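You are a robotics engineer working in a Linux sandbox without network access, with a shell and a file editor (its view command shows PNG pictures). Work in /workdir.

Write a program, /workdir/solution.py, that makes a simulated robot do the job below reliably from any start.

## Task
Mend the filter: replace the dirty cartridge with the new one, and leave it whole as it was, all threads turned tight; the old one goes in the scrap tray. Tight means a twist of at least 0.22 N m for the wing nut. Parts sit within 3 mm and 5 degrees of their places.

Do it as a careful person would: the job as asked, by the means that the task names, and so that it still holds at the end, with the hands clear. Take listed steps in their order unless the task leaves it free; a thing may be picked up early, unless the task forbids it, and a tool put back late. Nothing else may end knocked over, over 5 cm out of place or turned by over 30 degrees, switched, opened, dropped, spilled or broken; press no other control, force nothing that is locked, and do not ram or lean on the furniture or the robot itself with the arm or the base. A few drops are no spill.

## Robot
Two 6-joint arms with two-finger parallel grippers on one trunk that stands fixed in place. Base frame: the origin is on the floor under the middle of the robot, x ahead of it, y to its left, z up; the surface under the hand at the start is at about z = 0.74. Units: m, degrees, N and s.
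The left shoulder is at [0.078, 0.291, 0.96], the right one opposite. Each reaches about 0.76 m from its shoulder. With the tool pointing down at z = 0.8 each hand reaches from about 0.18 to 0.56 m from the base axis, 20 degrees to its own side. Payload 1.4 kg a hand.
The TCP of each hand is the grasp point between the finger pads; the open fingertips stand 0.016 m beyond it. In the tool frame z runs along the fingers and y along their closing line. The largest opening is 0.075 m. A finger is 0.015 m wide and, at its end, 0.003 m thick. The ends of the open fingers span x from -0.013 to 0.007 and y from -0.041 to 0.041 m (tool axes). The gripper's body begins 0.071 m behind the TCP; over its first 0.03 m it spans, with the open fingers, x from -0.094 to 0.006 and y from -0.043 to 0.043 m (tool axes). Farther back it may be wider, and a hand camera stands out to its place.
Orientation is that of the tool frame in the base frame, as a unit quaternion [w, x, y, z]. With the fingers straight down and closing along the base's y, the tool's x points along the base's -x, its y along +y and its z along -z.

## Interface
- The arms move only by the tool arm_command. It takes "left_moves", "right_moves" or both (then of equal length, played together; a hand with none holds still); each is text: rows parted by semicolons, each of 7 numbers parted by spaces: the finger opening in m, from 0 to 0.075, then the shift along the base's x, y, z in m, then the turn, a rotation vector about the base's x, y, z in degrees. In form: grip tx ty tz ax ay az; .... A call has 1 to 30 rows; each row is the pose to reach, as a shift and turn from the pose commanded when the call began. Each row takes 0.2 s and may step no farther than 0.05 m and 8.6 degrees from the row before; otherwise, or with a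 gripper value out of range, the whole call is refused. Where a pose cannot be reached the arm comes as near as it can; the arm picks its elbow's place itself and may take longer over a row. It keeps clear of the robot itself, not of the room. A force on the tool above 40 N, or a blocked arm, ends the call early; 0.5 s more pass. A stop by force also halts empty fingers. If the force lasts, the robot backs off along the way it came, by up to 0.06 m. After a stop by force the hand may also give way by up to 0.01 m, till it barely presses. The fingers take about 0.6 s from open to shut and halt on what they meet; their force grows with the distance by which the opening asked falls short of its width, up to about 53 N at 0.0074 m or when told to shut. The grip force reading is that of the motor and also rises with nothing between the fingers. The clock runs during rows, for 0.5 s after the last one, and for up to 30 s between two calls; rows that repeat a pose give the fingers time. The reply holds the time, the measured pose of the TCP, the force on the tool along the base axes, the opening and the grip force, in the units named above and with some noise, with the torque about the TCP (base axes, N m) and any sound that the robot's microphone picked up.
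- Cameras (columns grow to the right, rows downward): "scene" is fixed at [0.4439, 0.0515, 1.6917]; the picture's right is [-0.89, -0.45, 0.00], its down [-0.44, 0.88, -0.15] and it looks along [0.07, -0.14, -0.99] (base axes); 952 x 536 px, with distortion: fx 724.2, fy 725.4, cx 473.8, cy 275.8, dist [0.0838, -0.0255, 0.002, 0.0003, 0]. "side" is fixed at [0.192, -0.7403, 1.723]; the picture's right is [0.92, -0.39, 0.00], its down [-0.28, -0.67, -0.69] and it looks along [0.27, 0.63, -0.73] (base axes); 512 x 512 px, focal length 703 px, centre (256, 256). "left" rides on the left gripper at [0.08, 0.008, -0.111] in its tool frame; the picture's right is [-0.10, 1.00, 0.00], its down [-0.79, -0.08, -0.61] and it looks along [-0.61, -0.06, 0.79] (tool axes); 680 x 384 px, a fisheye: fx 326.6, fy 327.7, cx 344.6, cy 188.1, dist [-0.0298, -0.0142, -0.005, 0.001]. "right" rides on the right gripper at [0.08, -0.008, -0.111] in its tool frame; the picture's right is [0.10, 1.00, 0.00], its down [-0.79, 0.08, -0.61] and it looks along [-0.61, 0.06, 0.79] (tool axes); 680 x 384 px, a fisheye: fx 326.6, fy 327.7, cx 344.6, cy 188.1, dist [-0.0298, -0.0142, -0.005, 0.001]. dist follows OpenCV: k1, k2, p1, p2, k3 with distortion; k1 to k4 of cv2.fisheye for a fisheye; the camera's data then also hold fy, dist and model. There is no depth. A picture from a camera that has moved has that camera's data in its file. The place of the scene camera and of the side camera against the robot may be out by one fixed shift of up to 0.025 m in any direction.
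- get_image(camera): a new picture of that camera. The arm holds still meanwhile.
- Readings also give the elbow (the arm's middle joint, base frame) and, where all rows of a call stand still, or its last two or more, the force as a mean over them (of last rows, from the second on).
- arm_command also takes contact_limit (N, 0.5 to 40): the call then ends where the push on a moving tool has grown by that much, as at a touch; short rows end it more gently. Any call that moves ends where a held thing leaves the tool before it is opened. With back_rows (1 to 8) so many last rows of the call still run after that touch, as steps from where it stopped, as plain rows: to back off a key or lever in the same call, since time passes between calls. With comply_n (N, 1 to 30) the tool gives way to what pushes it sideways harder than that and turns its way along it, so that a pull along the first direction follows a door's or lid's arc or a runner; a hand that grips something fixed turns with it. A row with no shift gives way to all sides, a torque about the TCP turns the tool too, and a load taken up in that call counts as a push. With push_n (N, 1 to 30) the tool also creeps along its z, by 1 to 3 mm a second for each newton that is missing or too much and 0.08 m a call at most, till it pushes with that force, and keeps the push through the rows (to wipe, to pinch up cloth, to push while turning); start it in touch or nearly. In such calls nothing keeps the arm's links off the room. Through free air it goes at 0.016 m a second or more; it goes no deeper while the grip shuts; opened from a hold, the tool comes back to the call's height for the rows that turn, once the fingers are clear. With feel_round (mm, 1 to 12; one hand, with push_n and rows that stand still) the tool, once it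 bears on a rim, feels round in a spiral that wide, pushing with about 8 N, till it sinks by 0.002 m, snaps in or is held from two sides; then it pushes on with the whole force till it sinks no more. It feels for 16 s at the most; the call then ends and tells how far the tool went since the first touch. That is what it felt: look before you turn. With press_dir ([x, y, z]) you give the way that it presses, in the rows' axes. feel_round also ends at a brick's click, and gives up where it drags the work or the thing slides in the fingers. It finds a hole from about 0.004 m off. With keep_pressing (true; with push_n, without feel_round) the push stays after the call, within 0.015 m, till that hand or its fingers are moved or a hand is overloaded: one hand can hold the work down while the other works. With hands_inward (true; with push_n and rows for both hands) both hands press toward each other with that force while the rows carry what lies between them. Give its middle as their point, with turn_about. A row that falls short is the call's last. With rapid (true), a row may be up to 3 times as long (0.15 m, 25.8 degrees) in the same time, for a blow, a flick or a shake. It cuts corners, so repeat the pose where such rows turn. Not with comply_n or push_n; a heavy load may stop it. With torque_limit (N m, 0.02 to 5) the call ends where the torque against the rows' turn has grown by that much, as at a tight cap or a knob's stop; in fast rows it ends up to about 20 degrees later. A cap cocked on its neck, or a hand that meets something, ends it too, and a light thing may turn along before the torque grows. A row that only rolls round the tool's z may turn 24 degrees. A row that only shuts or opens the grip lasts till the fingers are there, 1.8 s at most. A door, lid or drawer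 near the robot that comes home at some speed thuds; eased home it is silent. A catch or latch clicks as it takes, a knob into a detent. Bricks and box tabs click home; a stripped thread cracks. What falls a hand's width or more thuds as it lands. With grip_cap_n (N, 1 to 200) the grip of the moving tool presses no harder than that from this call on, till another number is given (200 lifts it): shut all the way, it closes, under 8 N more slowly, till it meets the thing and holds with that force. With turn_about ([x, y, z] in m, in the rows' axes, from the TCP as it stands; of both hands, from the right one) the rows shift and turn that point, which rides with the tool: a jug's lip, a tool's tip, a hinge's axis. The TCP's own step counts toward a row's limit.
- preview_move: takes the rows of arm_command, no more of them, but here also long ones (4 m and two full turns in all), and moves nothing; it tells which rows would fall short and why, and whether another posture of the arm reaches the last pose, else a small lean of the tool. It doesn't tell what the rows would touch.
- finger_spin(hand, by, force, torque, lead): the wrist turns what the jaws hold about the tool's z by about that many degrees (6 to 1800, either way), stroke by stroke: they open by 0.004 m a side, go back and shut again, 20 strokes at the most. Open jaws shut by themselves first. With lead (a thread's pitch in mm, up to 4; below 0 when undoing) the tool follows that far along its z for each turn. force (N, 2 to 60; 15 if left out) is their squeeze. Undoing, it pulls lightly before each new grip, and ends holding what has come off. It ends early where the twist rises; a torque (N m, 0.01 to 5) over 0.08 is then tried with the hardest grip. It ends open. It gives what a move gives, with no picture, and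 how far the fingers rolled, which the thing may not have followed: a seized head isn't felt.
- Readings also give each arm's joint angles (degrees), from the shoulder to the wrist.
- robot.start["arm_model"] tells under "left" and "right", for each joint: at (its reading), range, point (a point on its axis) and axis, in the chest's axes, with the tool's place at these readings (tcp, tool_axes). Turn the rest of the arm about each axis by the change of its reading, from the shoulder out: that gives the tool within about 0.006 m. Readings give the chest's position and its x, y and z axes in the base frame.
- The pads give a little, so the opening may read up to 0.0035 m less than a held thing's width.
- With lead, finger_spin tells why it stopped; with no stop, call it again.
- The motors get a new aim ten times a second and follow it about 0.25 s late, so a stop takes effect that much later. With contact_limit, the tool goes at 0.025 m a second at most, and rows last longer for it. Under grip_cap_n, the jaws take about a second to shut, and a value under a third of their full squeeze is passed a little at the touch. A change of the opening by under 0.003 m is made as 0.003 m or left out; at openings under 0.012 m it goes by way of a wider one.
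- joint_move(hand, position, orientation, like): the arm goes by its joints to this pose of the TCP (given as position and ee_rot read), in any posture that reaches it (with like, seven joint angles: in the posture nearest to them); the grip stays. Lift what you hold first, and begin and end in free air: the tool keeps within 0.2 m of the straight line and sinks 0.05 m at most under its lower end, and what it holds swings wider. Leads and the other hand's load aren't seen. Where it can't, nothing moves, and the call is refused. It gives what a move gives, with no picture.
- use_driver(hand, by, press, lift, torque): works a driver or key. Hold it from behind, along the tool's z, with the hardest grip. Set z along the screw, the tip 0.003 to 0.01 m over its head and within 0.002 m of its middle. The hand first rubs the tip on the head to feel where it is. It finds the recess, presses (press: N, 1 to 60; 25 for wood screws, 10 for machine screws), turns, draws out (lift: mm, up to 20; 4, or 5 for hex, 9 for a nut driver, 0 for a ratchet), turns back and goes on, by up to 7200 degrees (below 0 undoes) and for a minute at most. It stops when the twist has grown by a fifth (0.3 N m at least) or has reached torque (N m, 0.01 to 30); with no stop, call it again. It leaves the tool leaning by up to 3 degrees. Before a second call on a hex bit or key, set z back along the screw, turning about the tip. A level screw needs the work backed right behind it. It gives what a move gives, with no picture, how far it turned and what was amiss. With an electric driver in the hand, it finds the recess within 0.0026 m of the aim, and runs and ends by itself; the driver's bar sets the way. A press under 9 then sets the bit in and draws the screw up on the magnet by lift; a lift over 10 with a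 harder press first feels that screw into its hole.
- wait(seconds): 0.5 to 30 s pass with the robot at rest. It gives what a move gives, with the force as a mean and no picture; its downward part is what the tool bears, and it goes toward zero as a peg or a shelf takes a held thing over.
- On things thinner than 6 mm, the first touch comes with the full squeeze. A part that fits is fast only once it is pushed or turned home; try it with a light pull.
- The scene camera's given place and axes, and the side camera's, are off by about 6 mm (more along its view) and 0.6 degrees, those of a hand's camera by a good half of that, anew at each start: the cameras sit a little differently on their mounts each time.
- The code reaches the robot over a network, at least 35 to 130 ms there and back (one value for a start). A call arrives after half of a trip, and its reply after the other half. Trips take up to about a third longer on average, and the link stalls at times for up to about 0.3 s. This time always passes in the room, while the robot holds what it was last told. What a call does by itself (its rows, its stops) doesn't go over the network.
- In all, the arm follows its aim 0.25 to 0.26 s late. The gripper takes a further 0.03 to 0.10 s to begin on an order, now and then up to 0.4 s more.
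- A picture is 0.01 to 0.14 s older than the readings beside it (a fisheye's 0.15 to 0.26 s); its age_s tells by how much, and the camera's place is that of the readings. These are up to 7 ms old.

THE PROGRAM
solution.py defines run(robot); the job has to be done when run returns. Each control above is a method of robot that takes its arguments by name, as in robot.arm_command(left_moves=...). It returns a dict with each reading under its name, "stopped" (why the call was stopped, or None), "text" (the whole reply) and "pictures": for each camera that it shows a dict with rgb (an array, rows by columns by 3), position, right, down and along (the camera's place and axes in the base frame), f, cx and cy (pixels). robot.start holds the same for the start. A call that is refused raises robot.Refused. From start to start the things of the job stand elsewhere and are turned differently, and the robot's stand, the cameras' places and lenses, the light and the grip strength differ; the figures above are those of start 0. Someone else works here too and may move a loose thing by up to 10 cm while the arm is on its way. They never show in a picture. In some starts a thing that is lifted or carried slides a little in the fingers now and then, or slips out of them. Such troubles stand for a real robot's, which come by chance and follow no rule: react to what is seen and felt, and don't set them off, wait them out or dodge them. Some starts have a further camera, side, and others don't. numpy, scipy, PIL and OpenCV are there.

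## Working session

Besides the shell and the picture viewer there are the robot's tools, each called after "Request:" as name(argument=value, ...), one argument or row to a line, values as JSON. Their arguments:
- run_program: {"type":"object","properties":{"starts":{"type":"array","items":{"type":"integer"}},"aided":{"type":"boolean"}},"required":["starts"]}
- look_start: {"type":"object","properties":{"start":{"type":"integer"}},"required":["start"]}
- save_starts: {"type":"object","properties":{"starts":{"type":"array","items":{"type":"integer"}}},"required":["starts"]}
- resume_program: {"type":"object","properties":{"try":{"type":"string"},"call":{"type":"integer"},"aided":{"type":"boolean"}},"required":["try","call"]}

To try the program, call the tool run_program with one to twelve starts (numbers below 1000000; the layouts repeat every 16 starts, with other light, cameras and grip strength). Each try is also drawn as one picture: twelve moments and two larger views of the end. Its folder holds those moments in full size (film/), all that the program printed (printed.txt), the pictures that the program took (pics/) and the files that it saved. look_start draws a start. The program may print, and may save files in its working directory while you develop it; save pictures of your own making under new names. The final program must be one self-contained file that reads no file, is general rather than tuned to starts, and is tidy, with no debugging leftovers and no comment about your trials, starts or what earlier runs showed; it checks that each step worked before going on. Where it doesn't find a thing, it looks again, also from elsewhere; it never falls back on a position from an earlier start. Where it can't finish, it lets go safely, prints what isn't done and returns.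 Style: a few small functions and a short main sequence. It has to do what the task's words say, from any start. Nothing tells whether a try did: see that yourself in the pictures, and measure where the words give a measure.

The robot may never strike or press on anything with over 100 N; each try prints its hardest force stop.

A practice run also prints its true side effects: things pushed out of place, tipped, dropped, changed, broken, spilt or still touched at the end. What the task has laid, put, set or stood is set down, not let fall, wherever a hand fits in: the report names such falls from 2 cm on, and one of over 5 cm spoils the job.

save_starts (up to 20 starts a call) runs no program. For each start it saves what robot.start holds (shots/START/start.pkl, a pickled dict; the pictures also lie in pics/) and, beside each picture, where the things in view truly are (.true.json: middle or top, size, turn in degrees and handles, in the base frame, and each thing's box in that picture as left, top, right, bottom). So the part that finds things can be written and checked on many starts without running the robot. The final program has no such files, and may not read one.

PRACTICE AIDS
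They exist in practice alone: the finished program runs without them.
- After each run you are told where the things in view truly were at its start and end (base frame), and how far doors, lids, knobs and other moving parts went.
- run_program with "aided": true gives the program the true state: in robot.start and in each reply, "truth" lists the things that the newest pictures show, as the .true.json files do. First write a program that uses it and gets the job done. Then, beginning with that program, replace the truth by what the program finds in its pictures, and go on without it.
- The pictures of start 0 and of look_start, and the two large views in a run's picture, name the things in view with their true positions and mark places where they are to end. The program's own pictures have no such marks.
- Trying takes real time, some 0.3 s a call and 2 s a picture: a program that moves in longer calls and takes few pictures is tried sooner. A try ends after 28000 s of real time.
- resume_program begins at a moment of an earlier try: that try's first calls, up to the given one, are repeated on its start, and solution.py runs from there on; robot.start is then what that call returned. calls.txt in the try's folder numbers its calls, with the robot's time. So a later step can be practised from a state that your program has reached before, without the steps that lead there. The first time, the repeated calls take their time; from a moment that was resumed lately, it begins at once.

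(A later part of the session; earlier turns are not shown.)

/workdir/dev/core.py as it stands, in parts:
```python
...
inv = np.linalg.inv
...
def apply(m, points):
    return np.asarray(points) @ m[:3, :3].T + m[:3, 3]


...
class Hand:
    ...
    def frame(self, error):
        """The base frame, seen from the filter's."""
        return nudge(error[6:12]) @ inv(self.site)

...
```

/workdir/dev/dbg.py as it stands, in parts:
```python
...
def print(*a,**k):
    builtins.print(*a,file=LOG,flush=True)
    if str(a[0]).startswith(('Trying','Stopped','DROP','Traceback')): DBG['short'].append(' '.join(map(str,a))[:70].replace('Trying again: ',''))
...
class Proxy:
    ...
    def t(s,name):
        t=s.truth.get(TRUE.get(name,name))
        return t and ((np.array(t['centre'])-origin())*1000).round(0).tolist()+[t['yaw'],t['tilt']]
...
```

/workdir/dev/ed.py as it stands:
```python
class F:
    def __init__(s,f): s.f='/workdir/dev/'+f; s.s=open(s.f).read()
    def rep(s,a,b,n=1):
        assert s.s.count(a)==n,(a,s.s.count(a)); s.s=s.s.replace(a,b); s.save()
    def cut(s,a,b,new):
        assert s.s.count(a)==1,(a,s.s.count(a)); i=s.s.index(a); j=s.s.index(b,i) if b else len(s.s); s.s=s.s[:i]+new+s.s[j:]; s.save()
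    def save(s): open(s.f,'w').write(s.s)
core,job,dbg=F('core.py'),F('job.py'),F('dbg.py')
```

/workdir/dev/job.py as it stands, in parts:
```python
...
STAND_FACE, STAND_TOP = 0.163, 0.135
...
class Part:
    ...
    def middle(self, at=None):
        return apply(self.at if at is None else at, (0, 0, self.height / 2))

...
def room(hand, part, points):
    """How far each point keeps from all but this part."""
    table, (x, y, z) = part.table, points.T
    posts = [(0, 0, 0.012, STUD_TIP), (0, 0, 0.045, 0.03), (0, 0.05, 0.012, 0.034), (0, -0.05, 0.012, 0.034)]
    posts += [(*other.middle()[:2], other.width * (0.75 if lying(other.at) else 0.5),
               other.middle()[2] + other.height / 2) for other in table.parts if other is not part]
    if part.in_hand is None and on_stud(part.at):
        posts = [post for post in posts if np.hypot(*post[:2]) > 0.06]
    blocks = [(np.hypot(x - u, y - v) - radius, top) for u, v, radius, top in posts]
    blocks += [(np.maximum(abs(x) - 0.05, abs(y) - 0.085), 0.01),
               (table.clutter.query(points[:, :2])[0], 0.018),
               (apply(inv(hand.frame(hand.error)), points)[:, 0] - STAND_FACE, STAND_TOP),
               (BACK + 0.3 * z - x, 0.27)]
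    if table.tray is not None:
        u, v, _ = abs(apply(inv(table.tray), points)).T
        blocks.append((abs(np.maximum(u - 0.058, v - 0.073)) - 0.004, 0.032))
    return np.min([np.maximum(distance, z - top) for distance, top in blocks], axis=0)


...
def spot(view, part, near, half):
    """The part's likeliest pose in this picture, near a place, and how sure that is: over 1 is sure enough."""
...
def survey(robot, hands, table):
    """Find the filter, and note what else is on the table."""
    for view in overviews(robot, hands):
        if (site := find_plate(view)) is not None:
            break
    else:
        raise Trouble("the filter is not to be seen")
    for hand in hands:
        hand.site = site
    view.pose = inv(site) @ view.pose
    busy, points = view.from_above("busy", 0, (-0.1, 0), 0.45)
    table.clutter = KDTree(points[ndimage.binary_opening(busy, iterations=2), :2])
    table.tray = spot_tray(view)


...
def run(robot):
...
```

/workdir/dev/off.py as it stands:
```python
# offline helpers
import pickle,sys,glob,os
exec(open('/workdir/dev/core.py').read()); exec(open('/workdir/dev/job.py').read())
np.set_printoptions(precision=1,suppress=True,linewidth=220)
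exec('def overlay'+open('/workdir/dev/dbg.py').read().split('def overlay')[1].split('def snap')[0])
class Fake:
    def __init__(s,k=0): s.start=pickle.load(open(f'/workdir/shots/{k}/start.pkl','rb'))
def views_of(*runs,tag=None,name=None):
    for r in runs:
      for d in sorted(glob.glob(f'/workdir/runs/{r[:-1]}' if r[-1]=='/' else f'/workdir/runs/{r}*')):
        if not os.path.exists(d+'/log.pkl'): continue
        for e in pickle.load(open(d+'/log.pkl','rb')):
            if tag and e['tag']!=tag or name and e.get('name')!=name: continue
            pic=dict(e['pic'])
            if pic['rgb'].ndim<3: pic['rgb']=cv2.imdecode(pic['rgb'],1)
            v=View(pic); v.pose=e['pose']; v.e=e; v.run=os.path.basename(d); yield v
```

View /tmp/m.png

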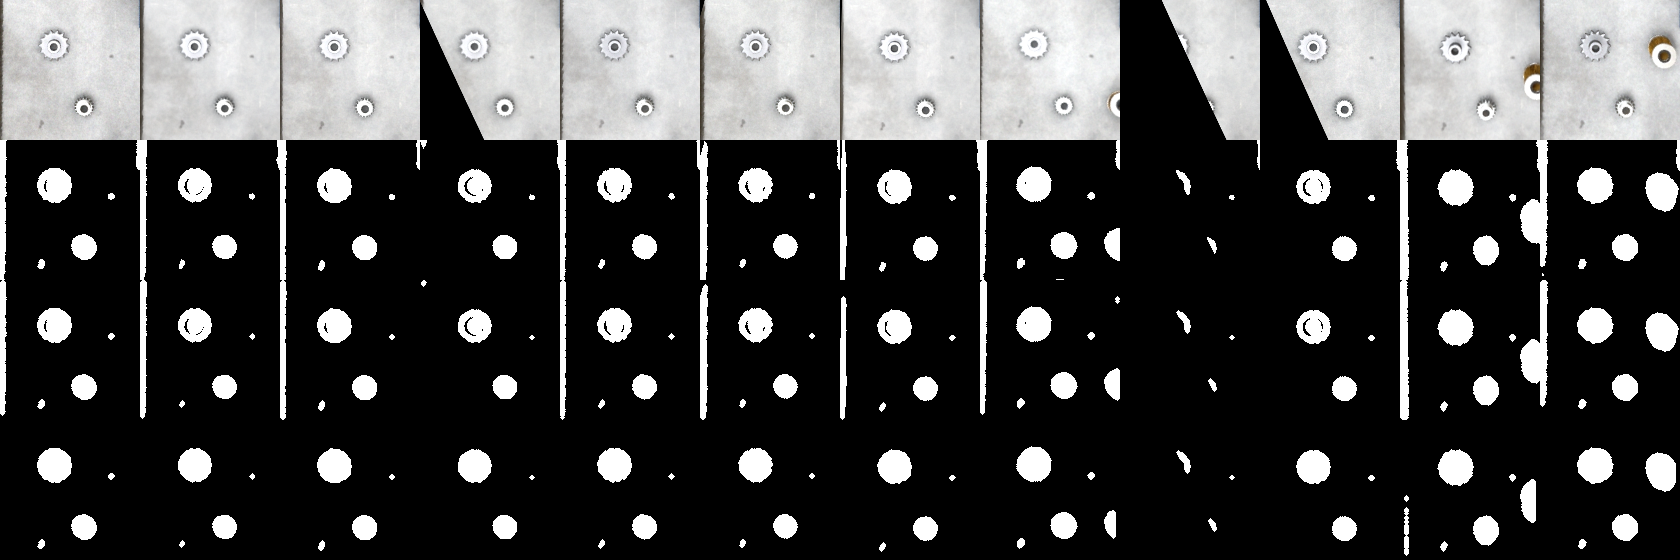

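```bash
cd /workdir/runs; python3 - <<'E'
import glob,re,collections
R=collections.defaultdict(list)
for f in sorted(glob.glob('01[689]_start*/log.txt')):
    pend=None
    for l in open(f):
        if l.startswith('DROP') or 'left the tool' in l and l.startswith('Trying'): pend=pend or l
        m=re.search(r'spot ([a-z ]+) (\[|None).*true \[(.*?)\](\(old\))?',l)
        if pend and m and not m[4]:
            v=[int(float(x)) for x in m[3].split(',')]; R[m[1]].append((v[0],v[1],v[2],v[4])); pend=None
for k,v in R.items(): print(k,len(v),sorted(v))
E
grep -h "  site" 019_start*/log.txt | cut -c1-40 | tr '\n' ' '
```

```text
wing nut 11 [(-190, 115, 9, 91), (-146, 21, 8, 101), (-115, 35, 10, 0), (-107, 33, 10, 0), (-94, -32, 10, 180), (-92, 80, 10, 0), (-90, 26, 10, 0), (-89, 28, 10, 0), (-82, 27, 10, 0), (-70, 21, 10, 0), (-22, 11, 107, 0)]
cover 32 [(-306, -269, 33, 90), (-305, 56, 40, 0), (-302, 104, 32, 90), (-299, -17, 32, 90), (-298, -64, 32, 90), (-298, -64, 32, 90), (-297, -48, 33, 90), (-297, 17, 33, 90), (-292, -93, 38, 139), (-291, -19, 33, 90), (-288, 88, 33, 90), (-286, 131, 33, 90), (-284, 124, 33, 90), (-275, -127, 33, 90), (-273, 111, 32, 90), (-264, -21, 33, 90), (-252, -185, 33, 90), (-245, -70, 33, 90), (-232, -18, 33, 90), (-195, -82, 33, 90), (-175, -57, 39, 138), (-156, -62, 40, 0), (-155, -27, 33, 90), (-136, -47, 40, 0), (-135, -48, 40, 0), (-127, -50, 40, 0), (-116, -51, 40, 0), (-104, -65, 40, 0), (-5, 13, 97, 24), (0, 0, 70, 0), (0, 0, 70, 0), (0, 0, 70, 0)]
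spring 17 [(-403, -750, -728, 90), (-272, -54, 12, 90), (-213, -30, 9, 0), (-198, -7, 9, 0), (-162, -45, 9, 0), (-156, -38, 9, 0), (-134, -12, 9, 180), (-113, -62, 9, 0), (-111, 17, 12, 90), (-108, -52, 9, 0), (-84, -43, 12, 90), (-84, -23, 9, 0), (-83, -34, 9, 0), (-78, 21, 12, 90), (-69, -44, 9, 0), (-47, -48, 15, 180), (-25, -149, 12, 90)]
dirty cartridge 18 [(-148, -141, 24, 90), (-125, -150, 22, 0), (-121, -152, 22, 0), (-120, -109, 24, 90), (-116, -152, 22, 0), (-101, -119, 22, 180), (-76, -123, 22, 0), (-74, -128, 22, 0), (-61, -152, 22, 0), (-59, -147, 24, 90), (-35, -144, 24, 90), (0, 0, 52, 0), (23, -126, 22, 0), (25, -132, 22, 0), (28, -205, 28, 90), (28, -123, 24, 90), (30, -202, 28, 90), (76, -131, 22, 180)]
new cartridge 21 [(-176, 24, 24, 90), (-100, 124, 22, 0), (-94, 81, 24, 90), (-47, 136, 22, 0), (-44, 129, 24, 90), (-44, 169, 22, 0), (-2, 116, 22, 0), (0, 0, 52, 0), (2, 123, 22, 0), (7, 126, 24, 90), (7, 182, 22, 0), (9, 124, 22, 0), (11, 129, 22, 0), (13, 120, 24, 90), (19, 223, 22, 0), (23, 136, 22, 180), (25, 199, 22, 0), (29, 143, 22, 0), (42, 114, 22, 0), (50, 146, 22, 0), (78, 254, 22, 0)]
  site [500.  61. 740.] -0.0 [('wing nut   site [502.1  42.9 740. ] -0.9 [('wing    site [516.   68.9 740. ] 0.9 [('wing n   site [510.  55. 740.] -0.0 [('wing nut   site [510.  59. 740.] -0.0 [('wing nut   site [493.  45. 740.] -0.0 [('wing nut   site [508.  61. 740.] -0.0 [('wing nut   site [504.  49. 740.] -0.0 [('wing nut   site [516.  61. 740.] -0.0 [('wing nut   site [500.  48. 740.] -0.0 [('wing nut   site [500.3  65.  740. ] 0.8 [('wing n   site [494. 101. 740.] -0.0 [('wing nut 
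```

```bash
cd /workdir/dev; python3 - <<'E'
exec(open('/workdir/dev/ed.py').read())
job.rep('''    blocks += [(np.maximum(abs(x) - 0.05, abs(y) - 0.085), 0.01),
               (table.clutter.query(points[:, :2])[0], 0.018),
               (apply(inv(hand.frame(hand.error)), points)[:, 0] - STAND_FACE, STAND_TOP),
''','''    base = inv(hand.frame(hand.error))
    face = min(STAND_FACE, apply(base @ part.at, part.corners)[:, 0].min())
    blocks += [(np.maximum(abs(x) - 0.05, abs(y) - 0.085), 0.01),
               (table.clutter.query(points[:, :2])[0], 0.018),
               (apply(base, points)[:, 0] - face, STAND_TOP),
''')
job.rep('''    table.clutter = KDTree(points[ndimage.binary_opening(busy, iterations=2), :2])
''','''    busy &= apply(site, points)[..., 0] > STAND_FACE + 0.04
    table.clutter = KDTree(points[ndimage.binary_opening(busy, iterations=2), :2])
''')
E
cat > /tmp/e7.py <<'E'
__name__='x'; exec(open('/tmp/dry.py').read())
import collections
N={'cover':'finned filter cover'}; C=collections.Counter(); last=None; t0=time.time()
for v in views_of(*sys.argv[2:],tag='spot'):
    nm=v.e['name']
    if nm.split()[0] not in sys.argv[1]: continue
    p=P[nm.split()[0]]; t=v.e['truth'].get(N.get(nm,nm))
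    if not t or v.e['seen'][N.get(nm,nm)]<v.e['n']-1: continue
    o=np.array([0.5,0.1 if int(v.run.split('start')[1])%16==3 else 0.05,0.74]); c=np.array(t['centre'])-o
    key=(v.run,nm,tuple(c.round(2)))
    C[key]+=1
    odd=t['tilt'] not in (0,90,180)
    if C[key]>(5 if odd else 1) or not odd and np.linalg.norm(p.middle(v.e['before'])-c)<0.005 and np.random.rand()<0.8: continue
    p.at=v.e['before']; p.astray=True; near=p.middle() if np.linalg.norm(p.middle()-c)<0.12 else c
    t0=time.time(); f,s=spot(v,p,near,0.16); err=np.linalg.norm(p.middle(f)-c)*1000
    tilt=np.degrees(np.arccos(np.clip(f[2,2],-1,1))); dt=abs(tilt-t['tilt']); dt=min(dt,abs(180-tilt-t['tilt'])) if p.reversible else dt
    good=err<8 and dt<10
    C['good sure' if good and s>1 else 'BAD sure' if s>1 else 'good unsure' if good else 'unsure']+=1
    if odd or not(good and s>1): print(v.run[4:],v.e['n'],nm,(c*1000).round(),t['tilt'],f'-> err {err:.0f} tilt {tilt:.0f} sure {s:.2f} t {time.time()-t0:.1f}')
print({k:n for k,n in C.items() if isinstance(k,str)})
E
(python3 /tmp/e7.py cover 019 > /tmp/o1.txt 2>&1 & python3 /tmp/e7.py "new dirty" 019 > /tmp/o2.txt 2>&1; wait); cat /tmp/o1.txt /tmp/o2.txt
```

```text
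start41 317 cover [-175.  -57.   39.] 138 -> err 2 tilt 139 sure 1.16 t 2.4
start41 319 cover [-175.  -57.   39.] 138 -> err 1 tilt 137 sure 1.49 t 2.2
start41 327 cover [-175.  -57.   39.] 138 -> err 0 tilt 138 sure 1.48 t 2.6
start41 331 cover [-175.  -57.   39.] 138 -> err 15 tilt 94 sure 0.50 t 1.2
start41 335 cover [-175.  -57.   39.] 138 -> err 0 tilt 138 sure 1.44 t 5.1
start44 330 cover [-298.  -64.   32.] 90 -> err 238 tilt 0 sure 0.17 t 1.2
start47 889 cover [-291.  -19.   33.] 90 -> err 227 tilt 0 sure 0.17 t 0.0
start50 1394 cover [-5. 13. 97.] 24 -> err 0 tilt 25 sure 1.27 t 3.2
start50 1397 cover [-5. 13. 97.] 24 -> err 1 tilt 25 sure 1.28 t 3.4
start50 1400 cover [-5. 13. 97.] 24 -> err 1 tilt 24 sure 1.37 t 3.7
start50 1403 cover [-5. 13. 97.] 24 -> err 1 tilt 25 sure 1.23 t 5.7
start50 1405 cover [-5. 13. 97.] 24 -> err 2 tilt 24 sure 1.37 t 5.4
start50 1526 cover [ 1. 14. 97.] 24 -> err 0 tilt 25 sure 1.37 t 3.0
start50 1530 cover [ 1. 14. 97.] 24 -> err 0 tilt 25 sure 1.25 t 1.6
start51 320 cover [-264.  -21.   33.] 90 -> err 197 tilt 0 sure 0.17 t 0.0
{'good sure': 24, 'unsure': 4}
start42 534 dirty cartridge [  28. -205.   28.] 90 -> err 9 tilt 87 sure 0.94 t 1.5
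start42 555 dirty cartridge [  41. -274.   27.] 90 -> err 11 tilt 93 sure 1.09 t 1.5
start43 482 dirty cartridge [  23. -126.   22.] 0 -> err 155 tilt 92 sure 0.69 t 1.9
start44 574 dirty cartridge [-121. -152.   22.] 0 -> err 4 tilt 1 sure 0.99 t 4.2
start47 527 dirty cartridge [  76. -131.   22.] 180 -> err 39 tilt 88 sure 0.74 t 7.0
start50 486 dirty cartridge [  25. -132.   22.] 0 -> err 192 tilt 91 sure 0.53 t 0.3
{'good sure': 29, 'unsure': 4, 'BAD sure': 1, 'good unsure': 1}
```

```bash
cd /workdir/dev; wc -l core.py job.py dbg.py exp.py; cat mk.sh; cat exp.py; cat /tmp/sum.sh
```

```text
  500 core.py
  715 job.py
  152 dbg.py
    8 exp.py
 1375 total
#!/bin/bash
cd /workdir/dev; cat core.py job.py dbg.py ${1:-exp.py} > ../solution.py; python3 -m py_compile ../solution.py
def _setup():
    rng=DBG['rng']; ds=[]
    for name,step in [('cover',5),('dirty cartridge',7),('new cartridge',8),('cover',10)]:
        if rng.random()<0.7:
            w=rng.uniform(0.03,0.40) if step!=7 else rng.uniform(0.05,0.40)
            ds.append((name,step,lambda way,at,w=w: way>w and at[2,3]>0.008 and not (np.linalg.norm(at[:2,3])<0.006 and at[2,3]<0.12)))
    DBG['drops']=ds; print('drops',[d[:2] for d in ds])
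DBG['setup']=_setup
#!/bin/bash
for d in /workdir/runs/$1_start*; do echo "== $(basename $d) $(grep ^END $d/log.txt)"; grep -E "^(DROP|Trying|Stopped|Traceback)|REFUSED|out of reach|force" $d/log.txt | cut -c1-${2:-110} | uniq -c | sed 's/Trying again: //; s/; the commanded pose.*//; s/^ *//' | head -${3:-14}; done
```

```bash
cd /workdir/dev; cat core.py
```

```text
import contextlib
import itertools

import cv2
import numpy as np
from scipy import ndimage
from scipy.spatial import ConvexHull, KDTree
from scipy.spatial.transform import Rotation

inv = np.linalg.inv
MM = 0.001
TABLE_Z = 0.74
OPEN = 0.075
CELL = 0.002
UP = np.array([0, 0, 1])


class Trouble(Exception):
    """A step did not work."""


# ---------------------------------------------------------------- poses

def pose(position=(0, 0, 0), turn=(0, 0, 0)):
    """4x4 pose from a position and a rotation vector (radians) or matrix."""
    m = np.eye(4)
    turn = np.array(turn, float)
    m[:3, :3] = cv2.Rodrigues(turn)[0] if turn.ndim == 1 else turn
    m[:3, 3] = position
    return m


def nudge(x):
    return pose(x[:3], x[3:6])


def turn_of(m):
    return Rotation.from_matrix(m[:3, :3]).as_rotvec()


def gap(a, b):
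    """Shift and turn that take pose a to pose b."""
    return np.r_[b[:3, 3] - a[:3, 3], turn_of(b @ inv(a))]


def shifted(m, d):
    """Pose m moved by a shift and turned about its own origin."""
    return pose(m[:3, 3] + d[:3], pose(turn=d[3:])[:3, :3] @ m[:3, :3])


def apply(m, points):
    return np.asarray(points) @ m[:3, :3].T + m[:3, 3]


def upright(position, yaw=0.0):
    return pose(position, (0, 0, np.radians(yaw)))


def raised(m, distance, up=UP):
    return pose(distance * up) @ m


def tipped(height, angle):
    """A turn by this angle about the y axis at this height."""
    return pose((0, 0, height), (0, np.radians(angle), 0)) @ pose((0, 0, -height))


def grasp(height, pitch, depth=0.003):
    """Tool pose, leaning by pitch, that holds an upright axis at this height, so far beyond the TCP."""
    return pose((0, 0, height), (0, np.radians(180 - pitch), 0)) @ pose((0.0035 - depth / 6, 0, -depth))


def yaw_of(m):
    """Yaw of a part or a tool, by its y axis."""
    return np.degrees(np.arctan2(-m[0, 1], m[1, 1]))


# ---------------------------------------------------------------- shapes
# A shape is a list of convex solids: (corners, colour, sign). The sign is 1 where the colour
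# lies inside the outline, -1 where it lies outside, and 0 where no edge may be seen.

def lathe(profile, centre=(0, 0), n=40):
    """Corners of a round body from (radius, height) pairs in mm."""
    a = np.arange(n) * 2 * np.pi / n
    return MM * np.vstack([np.c_[centre[0] + r * np.cos(a), centre[1] + r * np.sin(a), np.full(n, z)]
                           for r, z in profile])


def prism(corners, z0, z1):
    """Corners of a prism that is symmetric in x and y, from one quadrant in mm."""
    return MM * np.array([[a * x, b * y, z] for x, y in corners
                          for a in (-1, 1) for b in (-1, 1) for z in (z0, z1)])


def placed(m, solids):
    return [(apply(m, corners), colour, sign) for corners, colour, sign in solids]


def both_ends(height, marks):
    return marks + placed(tipped(MM * height / 2, 180), marks)


def in_sight(corners, sign):
    """False for a flat mark, given in the camera's frame, that faces away, or that is blank and seen aslant."""
    normal = np.cross(corners[1] - corners[0], corners[2] - corners[1])
    depth = corners @ normal / np.linalg.norm(normal)
    return np.ptp(depth) > 1e-6 or depth[0] < -(0.15 if sign else 0.6) * np.linalg.norm(corners[0])


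def gripper(opening):
    """Points on the fingers, the body and the camera, and along the camera's line of sight."""
    blades = [(x, s * (opening / 2 + np.interp(z, [-0.071, -0.012, 0.017], [0.012, 0.008, 0.003])), z)
              for s in (-1, 1) for z in np.linspace(0.017, -0.071, 11) for x in np.linspace(z - 0.021, 0.007, 5)]
    body = [(x, y, -0.071) for x in np.linspace(-0.094, 0.006, 5) for y in np.linspace(-0.043, 0.043, 5)]
    camera = [(0.1 * k, y * k, -0.1 * k) for k in (0.4, 0.6, 0.8, 1) for y in (-0.03, 0, 0.03)]
    return np.array(blades + body + camera)


def fingers(opening):
    tip = MM * np.array([[6.4, 0, 16.8], [-4.2, 0, 16.8], [6.4, 2.8, 16.8], [-4.2, 2.8, 16.8],
                         [-13.1, 0, 8], [6.9, 0.6, -12], [-29.2, 0.6, -12], [6.9, 7.5, -12]])
    return [((tip + [0, opening / 2, 0]) * [1, s, 1], "grey", -1) for s in (-1, 1)]


BASE = ([(prism([(50.3, 84.1)], 0, 6.2), "blue", 1),
         (prism([(41.1, 21.9), (18.7, 57.6), (12.5, 61.8)], 6.2, 21.7), "blue", -1)]
        + [(lathe([(8.3, 6.2), (8.3, 7.4), (6.1, 11.6)], (a * 39, b * 72), 16), "blue", -1)
           for a in (-1, 1) for b in (-1, 1)]
        + [(lathe([(4.5, 28.3), (4.5, 33.7)], (0, b * 50.2), 16), "red", 1) for b in (-1, 1)])
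COVER = [(lathe([(32.1, 0), (32.1, 54), (30.1, 63.2), (26.7, 67.2)]), "red", 1),
         (lathe([(12.6, 67.2), (12.6, 80.8)]), "red", 1)]
BORE = [(lathe([(12.3, 44.2)]), "grey", -1)]
CARTRIDGE = ([(lathe([(22.5, 4), (22.5, 40)]), "yellow", 1)]
             + both_ends(44, BORE + [(lathe([(23.5, 40.2)]), "yellow", -1)]))
DIRTY = [(lathe([(23.3, 0), (23.3, 44)]), "dark", 1)] + both_ends(44, BORE)
SPRING = ([(lathe([(11.6, 0), (11.8, 17.8)]), "steel", 1), (lathe([(4.3, 17.6)]), "steel", 1),
           (lathe([(8, 17.8)]), "steel", 0), (lathe([(8.7, 0.5)])[::-1], "steel", 1)]
          + both_ends(17.8, [(lathe([(11.8, 17.8)]), "steel", 1)]))
WING = [(8, 2.8), (16.6, 5.7), (19.8, 16.1), (18, 19.4), (12.2, 20), (7.8, 12.1)]
NUT = ([(lathe([(9.1, 0), (7.2, 12.1)], n=24), "yellow", 1), (lathe([(4.3, 12.1)], n=24), "grey", -1)]
       + [(MM * np.array([[x, s * y, z] for y, z in WING for x in (-1.8, 1.8)]), "yellow", 1) for s in (-1, 1)])


# ---------------------------------------------------------------- pictures

def blur(image, sigma):
    return cv2.GaussianBlur(image, (0, 0), sigma)


class View:
    """One picture with its lens, its pose and its colour channels."""
    LEAST = {"blue": 0.08, "red": 0.11, "yellow": 0.11, "orange": 0.27, "dark": 0.1}

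    def __init__(self, picture):
        axes = np.array([picture["right"], picture["down"], picture["along"]]).T
        self.pose = pose(picture["position"], Rotation.from_matrix(axes).as_matrix())
        self.focal = np.array([picture["f"], picture.get("fy", picture["f"])])
        self.centre = np.array([picture["cx"], picture["cy"]])
        self.fisheye = picture.get("model") == "fisheye"
        self.dist = np.array(picture.get("dist", np.zeros(5)), float)
        rgb = picture["rgb"].astype(np.float32)
        total = rgb.sum(2) + 1
        plain = (total > 150) & (rgb.max(2) < 245) & (np.ptp(rgb, axis=2) < 0.09 * total)
        if plain.sum() > 1000:
            rgb *= 110 / np.median(total[plain]) / np.median(rgb[plain] / total[plain, None], axis=0)
        self.rgb, self.total = rgb, blur(rgb.sum(2), 1) + 15
        r, g, b = np.moveaxis(rgb, -1, 0)
        warm, sunny = np.maximum(r - g, 0), np.maximum(g - b, 0)
        self.channel = {"blue": np.maximum(b - r, 0), "red": np.maximum(warm - sunny, 0),
                        "yellow": np.maximum(sunny - 0.5 * warm, 0), "orange": np.minimum(warm, 3 * sunny),
                        "dark": np.maximum(95 - rgb.max(2), 0), "grey": rgb.mean(2), "steel": rgb}
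        self.mask = {colour: blur(self.channel[colour], 0.8) > least * self.total
                     for colour, least in self.LEAST.items()}
        contrast = np.sqrt(blur(np.sum((blur(rgb, 0.8) - blur(rgb, 2)) ** 2, 2), 2))
        coloured = np.any([self.mask[colour] for colour in ("blue", "red", "yellow", "orange")], axis=0)
        self.mask["busy"] = contrast > 0.016 * blur(self.total, 4)
        self.mask["steel"] = self.mask["busy"] & (blur(coloured.astype(np.float32), 4) < 0.06)

    def lens(self, points):
        """Pixels of points given in the camera's frame."""
        x, y, z = np.moveaxis(points, -1, 0)
        k = self.dist
        if self.fisheye:
            r = np.hypot(x, y) + 1e-12
            t = np.arctan2(r, z)
            gain = t * np.polyval([k[3], k[2], k[1], k[0], 1], t * t) / r
            u, v = x * gain, y * gain
        else:
            x, y = x / z, y / z
            r2 = np.minimum(x * x + y * y, 1.5)
            gain = np.polyval([k[4], k[1], k[0], 1], r2)
            u = x * gain + 2 * k[2] * x * y + k[3] * (r2 + 2 * x * x)
            v = y * gain + k[2] * (r2 + 2 * y * y) + 2 * k[3] * x * y
        return np.stack([u, v], -1) * self.focal + self.centre

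    def outline(self, corners):
        """Points along a convex body's outline: blend of corners, pixel, outward normal."""
        middle = corners.mean(0) / np.linalg.norm(corners.mean(0))
        across = np.cross(middle, [0, 1, 0])
        flat = np.c_[corners @ across, corners @ np.cross(middle, across)]
        first = ConvexHull(flat / np.maximum(corners @ middle, 1e-3)[:, None]).vertices
        second = np.roll(first, -1)
        length = np.linalg.norm(self.lens(corners[first]) - self.lens(corners[second]), axis=1) + 1e-9
        start = np.r_[0, np.cumsum(length)]
        along = np.linspace(0, start[-1], int(np.clip(start[-1] / 2, 4, 600)) + 2)[1:-1]
        i = np.searchsorted(start, along) - 1
        first, second, t = first[i], second[i], ((along - start[i]) / length[i])[:, None]

        def blend(c, ahead=0.0):
            return self.lens(c[first] * (1 - t - ahead) + c[second] * (t + ahead))

        pixels = blend(corners)
        normal = (blend(corners, 0.01) - pixels)[:, ::-1] * [1, -1]
        normal /= np.linalg.norm(normal, axis=1)[:, None] + 1e-12
        return blend, pixels, normal * np.sign(np.sum(normal * (pixels - pixels.mean(0))))

    def edges(self, colour, sign, pixels, normal, reach):
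        """Distance along each normal to the colour's edge, and whether there is one."""
        reach = min(reach, 1 + 2 * sign) if colour == "steel" else reach
        steps = np.arange(-reach - 3, reach + 3.01, 0.5)
        where = (pixels[:, None] + steps[None, :, None] * normal[:, None]).astype(np.float32)
        value, total = (cv2.remap(image, where[..., 0], where[..., 1], cv2.INTER_LINEAR, borderValue=np.nan)
                        for image in (self.channel[colour], self.total))
        slope = np.nan_to_num(2 * ndimage.gaussian_filter1d(value, 2, axis=1, order=1))
        slope = np.linalg.norm(slope, axis=2) if colour == "steel" else -sign * slope
        row, k = np.arange(len(slope)), slope[:, 6:-6].argmax(1) + 6
        a, b, c = slope[row, k - 1], slope[row, k], slope[row, k + 1]
        found = (b > 2) & (b >= a) & (b >= c) & np.isfinite(total).all(1)
        if colour in self.LEAST:
            inner, outer = ((value / total)[row, k + s * sign] for s in (-6, 6))
            found &= (inner > self.LEAST[colour]) & (outer < 0.45 * inner)
        return steps[k] + 0.25 * (a - c) / np.minimum(a - 2 * b + c, -1e-6), found

    def offset(self, solids, reach):
        """Shift in pixels that best lays the solids (camera frame) over their colours."""
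        label = np.zeros(self.total.shape, np.uint8)
        colours = sorted({colour for _, colour, _ in solids})
        for corners, colour, sign in solids:
            area = np.round(self.outline(corners)[1]).astype(np.int32)
            cv2.fillPoly(label, [area], (colours.index(colour) + 1) * (sign > 0))
        score = sum(cv2.matchTemplate(np.pad(self.mask[colour] * np.float32(2) - 1, reach),
                                      (label == i + 1).astype(np.float32), cv2.TM_CCORR)
                    for i, colour in enumerate(colours))
        return np.array(np.unravel_index(score.argmax(), score.shape))[::-1] - reach

    def from_above(self, colour, height, centre, half):
        """A colour's mask laid on a level plane, and the place of each of its cells."""
        ticks = np.arange(-half, half, CELL)
        x, y = np.meshgrid(centre[0] + ticks, centre[1] + ticks)
        points = np.dstack([x, y, np.full_like(x, height)])
        u, v = np.moveaxis(self.lens(apply(inv(self.pose), points)).astype(np.float32), -1, 0)
        return cv2.remap(self.mask[colour].astype(np.float32), u, v, cv2.INTER_LINEAR) > 0.5, points

    def patches(self, colour, height, centre, half):
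        """Centre, long side, short side and yaw of the short side of each patch of a colour."""
        plan, points = self.from_above(colour, height, centre, half)
        label, count = ndimage.label(ndimage.binary_closing(plan, iterations=2))
        for i in range(1, count + 1):
            middle, (a, b), angle = cv2.minAreaRect(points[label == i][:, :2].astype(np.float32))
            yield np.array(middle), max(a, b), min(a, b), (angle + (90 if a > b else 0) + 90) % 180 - 90


def fit(view, model, cov, reaches, offset=(0, 0)):
    """Parameters, near zero within cov, that lay the outlines of model(x) on the picture's edges.

    Returns them with their covariance and the share of the outline that found its edge.
    """
    x, prior = np.zeros(len(cov)), inv(cov)
    for reach in reaches:
        varied = [model(x + 1e-5 * e) for e in np.eye(len(x))]
        slopes, misses, points, blank = [], [], 0, 1
        for i, (corners, colour, sign) in enumerate(model(x)):
            if not in_sight(corners, sign):
                continue
            blend, pixels, normal = view.outline(corners)
            miss, found = view.edges(colour, sign, pixels + offset, normal, reach)
            if sign == 0:
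                blank *= 1 - found.mean() / 2
                continue
            slope = np.array([np.sum((blend(v[i][0]) - pixels) * normal, 1) for v in varied]).T / 1e-5
            points += len(found)
            slopes.append(slope[found])
            misses.append((miss + normal @ offset)[found])
        slope, miss = np.vstack(slopes), np.concatenate(misses)
        weight = np.ones(len(miss))
        for _ in range(8):
            info = prior + slope.T @ (slope * weight[:, None]) / 2
            step = np.linalg.solve(info, slope.T @ (weight * miss) / 2 - prior @ x)
            weight = 1 / (1 + ((miss - slope @ step) / max(1, reach / 2)) ** 2) ** 2
        x, offset = x + step, (0, 0)
    return x, inv(info), blank * weight.sum() / points


def match(view, solids, guesses, leeway):
    """The pose near one of the guesses that fits the picture best, and the share of outline that agrees."""
    def promise(guess):
        miss, found = np.hstack([view.edges(colour, sign, *view.outline(corners)[1:], 5)
                                 for corners, colour, sign in placed(inv(view.pose) @ guess, solids)
                                 if sign and in_sight(corners, sign)])
        return np.mean(found / (1 + (miss / 3) ** 2))

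    def attempt(guess):
        seen = inv(view.pose) @ guess
        x, _, share = fit(view, lambda x: placed(seen @ nudge(x), solids), leeway(guess), (8, 4, 2, 2))
        return guess @ nudge(x), share

    return max(map(attempt, sorted(guesses, key=promise)[-6:]), key=lambda result: result[1])


def spread(*pairs):
    """Diagonal covariance from (standard deviation, count) pairs."""
    return np.diag(np.concatenate([np.full(n, s * s) for s, n in pairs]))


# ---------------------------------------------------------------- hands

class Hand:
    """An arm that learns, from its camera, where it truly is in the filter's frame.

    Its error has 18 numbers: joint offsets, the filter's place and the camera's seat.
    """

    def __init__(self, robot, side):
        self.robot, self.side, self.other = robot, side, None
        self.grip, self.span = OPEN, OPEN
        model, chest = robot.start["arm_model"][side], np.array(robot.start["chest position"])
        self.used = [i for i, (low, high) in enumerate(model["range"]) if high > low]
        self.zero, self.range = (np.radians(model[key])[self.used] for key in ("at", "range"))
        self.points, self.axes = np.array(model["point"])[self.used] + chest, np.array(model["axis"])[self.used]
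        self.axes /= np.linalg.norm(self.axes, axis=1)[:, None]
        self.tool = pose(chest + model["tcp"], Rotation.from_matrix(np.array(model["tool_axes"]).T).as_matrix())
        self.note(robot.start)
        self.aim = self.joints
        self.seat = inv(self.chain(self.joints)[0]) @ View(robot.start["pictures"][side]).pose
        self.site = pose((0, 0, TABLE_Z))
        self.forget()

    def forget(self):
        self.error = np.zeros(18)
        self.cov = spread((0.012, 3), (0.06, 1), (0.025, 2), (0.03, 3), (0.006, 2), (0.05, 1),
                          (0.0025, 2), (0.005, 1), (0.006, 3))

    def chain(self, joints):
        """Tool pose in the base frame at these joint angles, and its Jacobian."""
        m, points, axes = np.eye(4), [], []
        for point, axis, angle in zip(self.points, self.axes, joints - self.zero):
            points.append(apply(m, point))
            axes.append(m[:3, :3] @ axis)
            m = m @ pose(point, axis * angle) @ pose(-point)
        m = m @ self.tool
        return m, np.vstack([np.cross(axes, m[:3, 3] - points).T, np.transpose(axes)])

    def solve(self, target, joints, offsets=0, margin=-6):
        """Joint angles, this many degrees within their ranges, for a tool pose in the base frame, and their miss.

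        Where a joint runs out, the place is kept and the orientation gives way.
        """
        low, high = self.range[:, 0] + np.radians(margin), self.range[:, 1] - np.radians(margin)
        scale = np.array([1, 1, 1, 0.02, 0.02, 0.02])
        for _ in range(40):
            m, jacobian = self.chain(joints + offsets)
            miss, jacobian = gap(m, target), jacobian * scale[:, None]
            free = np.ones(6)
            for _ in range(2):
                step = np.linalg.solve((jacobian * free).T @ (jacobian * free) + 1e-6 * np.eye(6),
                                       (jacobian * free).T @ (miss * scale))
                free[(joints <= low) & (step < 0) | (joints >= high) & (step > 0)] = 0
            joints = np.clip(joints + step / max(1, np.abs(step).max() / 0.3), low, high)
            if np.abs(step).max() < 1e-4:
                break
        return joints, miss

    def note(self, reply):
        self.reply = reply
        w, *v = self.reading("ee_rot")
        self.joints = self.solve(pose(self.reading("position"), Rotation.from_quat([*v, w]).as_matrix()),
                                 np.radians(self.reading("joint angles"))[self.used])[0]

    def reading(self, name):
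        return np.array(self.reply[f"{self.side}_{name}"])

    def frame(self, error):
        """The base frame, seen from the filter's."""
        return nudge(error[6:12]) @ inv(self.site)

    def where(self, error=None):
        error = self.error if error is None else error
        return self.frame(error) @ self.chain(self.joints + error[:6])[0]

    def camera(self, error):
        return self.where(error) @ self.seat @ nudge(error[12:])

    def heading(self, position):
        """Yaw, in the filter's frame, from the shoulder to a place."""
        d = np.array(position[:2]) - apply(self.frame(self.error), self.points[0])[:2]
        return np.degrees(np.arctan2(d[1], d[0]))

    def look(self, landmarks=BASE, first=False):
        """Take a picture, and learn from the landmarks and fingertips in it."""
        view = View(self.robot.get_image(camera=self.side)["pictures"][self.side])
        self.joints = self.solve(view.pose @ inv(self.seat), self.joints)[0]
        tips = fingers(self.reading("opening")) if self.grip and not first else []

        def model(x):
            error = self.error + x
            return placed(inv(self.camera(error)), landmarks) + placed(inv(self.seat @ nudge(error[12:])), tips)

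        cov = self.cov + spread((0.0012, 6), (0.0004, 3), (0, 9))
        offset = view.offset(model(np.zeros(18)), 90) if first else (0, 0)
        x, cov, view.support = fit(view, model, cov, (14, 10, 6, 4, 2, 2), offset)
        self.error, self.cov = self.error + x, cov
        view.pose = self.camera(self.error)
        return view

    def joints_for(self, target, joints):
        joints, miss = self.solve(inv(self.frame(self.error)) @ target, joints, self.error[:6], 1)
        if np.linalg.norm(miss[:3]) > 0.01:
            raise Trouble(f"the {self.side} hand does not reach {target[:3, 3].round(3)}")
        return joints

    def reaches(self, target):
        miss = self.solve(inv(self.frame(self.error)) @ target, self.zero, self.error[:6], [3, 3, 25, 6, 3, 3])[1]
        return np.abs(miss).max() < 0.001

    def between(self, first, last):
        """Joint aims that lead from the first to the last in steps that a row can take."""
        d = gap(self.chain(first)[0], self.chain(last)[0])
        if np.linalg.norm(d[:3]) < 0.048 and np.linalg.norm(d[3:]) < np.radians(8.4):
            return [last]
        return self.between(first, (first + last) / 2) + self.between((first + last) / 2, last)

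    def send(self, path, **options):
        """Play a list of joint aims as rows; tells why they stopped early, if they did."""
        while path:
            path = [aim for pair in zip([self.aim] + path, path) for aim in self.between(*pair)]
            aims, path = [self.aim] + path[:30], path[30:]
            start, *poses = (self.chain(aim)[0] for aim in aims)
            rows = [(self.grip, *d[:3], *np.degrees(d[3:])) for d in (gap(start, m) for m in poses)]
            text = ";".join(" ".join(f"{v:.5f}" for v in row) for row in rows)
            self.note(self.robot.arm_command(**{f"{self.side}_moves": text}, **options))
            why = self.reply["stopped"] or ""
            cut = why or f"{self.side} hand out of reach" in self.reply["text"]
            self.aim = self.joints if cut else aims[-1]
            if why or np.linalg.norm(gap(poses[-1], self.chain(self.joints)[0])[:3]) > (0.012 if cut else 0.05):
                return why or f"the {self.side} hand fell short"
        return ""

    def move(self, target, angle=6.0, **options):
        start, joints = self.where(), self.joints
        d = gap(start, target)
        n = int(np.ceil(max(np.linalg.norm(d[:3]) / 0.025, np.degrees(np.linalg.norm(d[3:])) / angle, 1)))
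        path = [joints := self.joints_for(shifted(start, d * k / n), joints) for k in range(1, n + 1)]
        return self.send(path + path[-1:], **options)

    def follow(self, stops):
        """Go through free air from stop to stop, and learn by how much the arm trails its aim."""
        for stop in stops:
            if np.linalg.norm(gap(self.where(), stop)) > 0.005:
                if why := self.move(stop):
                    raise Trouble(why)
                self.aim = self.aim + 0.4 * (self.joints - self.aim)
                if gap(self.where(), stop)[2] > 0.007:
                    self.steer(stop)

    def steer(self, target):
        """A short move that also makes up for what friction and sag have left."""
        return self.send([self.aim + 0.8 * (self.joints_for(target, self.joints) - self.joints)] * 2)

    def settle(self, target, within=0.0015):
        self.move(target)
        for _ in range(3):
            if np.linalg.norm(gap(self.where(), target)[:3]) > within:
                self.steer(target)

    def lift(self, height):
        start = self.where()
        for dz in np.arange(0.008, height + 0.008, 0.008):
            if self.steer(raised(start, dz)):
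                break

    def lower(self, target, guided=0.0, up=UP):
        """Sink to the target, unsteered over the last `guided` of the way, and tell how much of it is left.

        It ends early where something bears the hand.
        """
        def left():
            return gap(target, self.where())[:3] @ up

        self.move(raised(target, max(left() - 0.006, 0), up))
        stalled = 0
        while stalled < 0.006 and (way := left()) > 0.0007:
            step = min(np.clip(abs(way - guided) / 3, 0.002, 0.005), way + 0.0005)
            if self.steer(raised(target, way - step, up) if way > guided else raised(self.where(), -step, up)):
                break
            stalled = stalled + step if way - left() < 0.2 * step else 0
        return left()

    def set_grip(self, opening, **options):
        self.grip = min(opening, OPEN)
        self.send([self.aim] * 2, **options)
```

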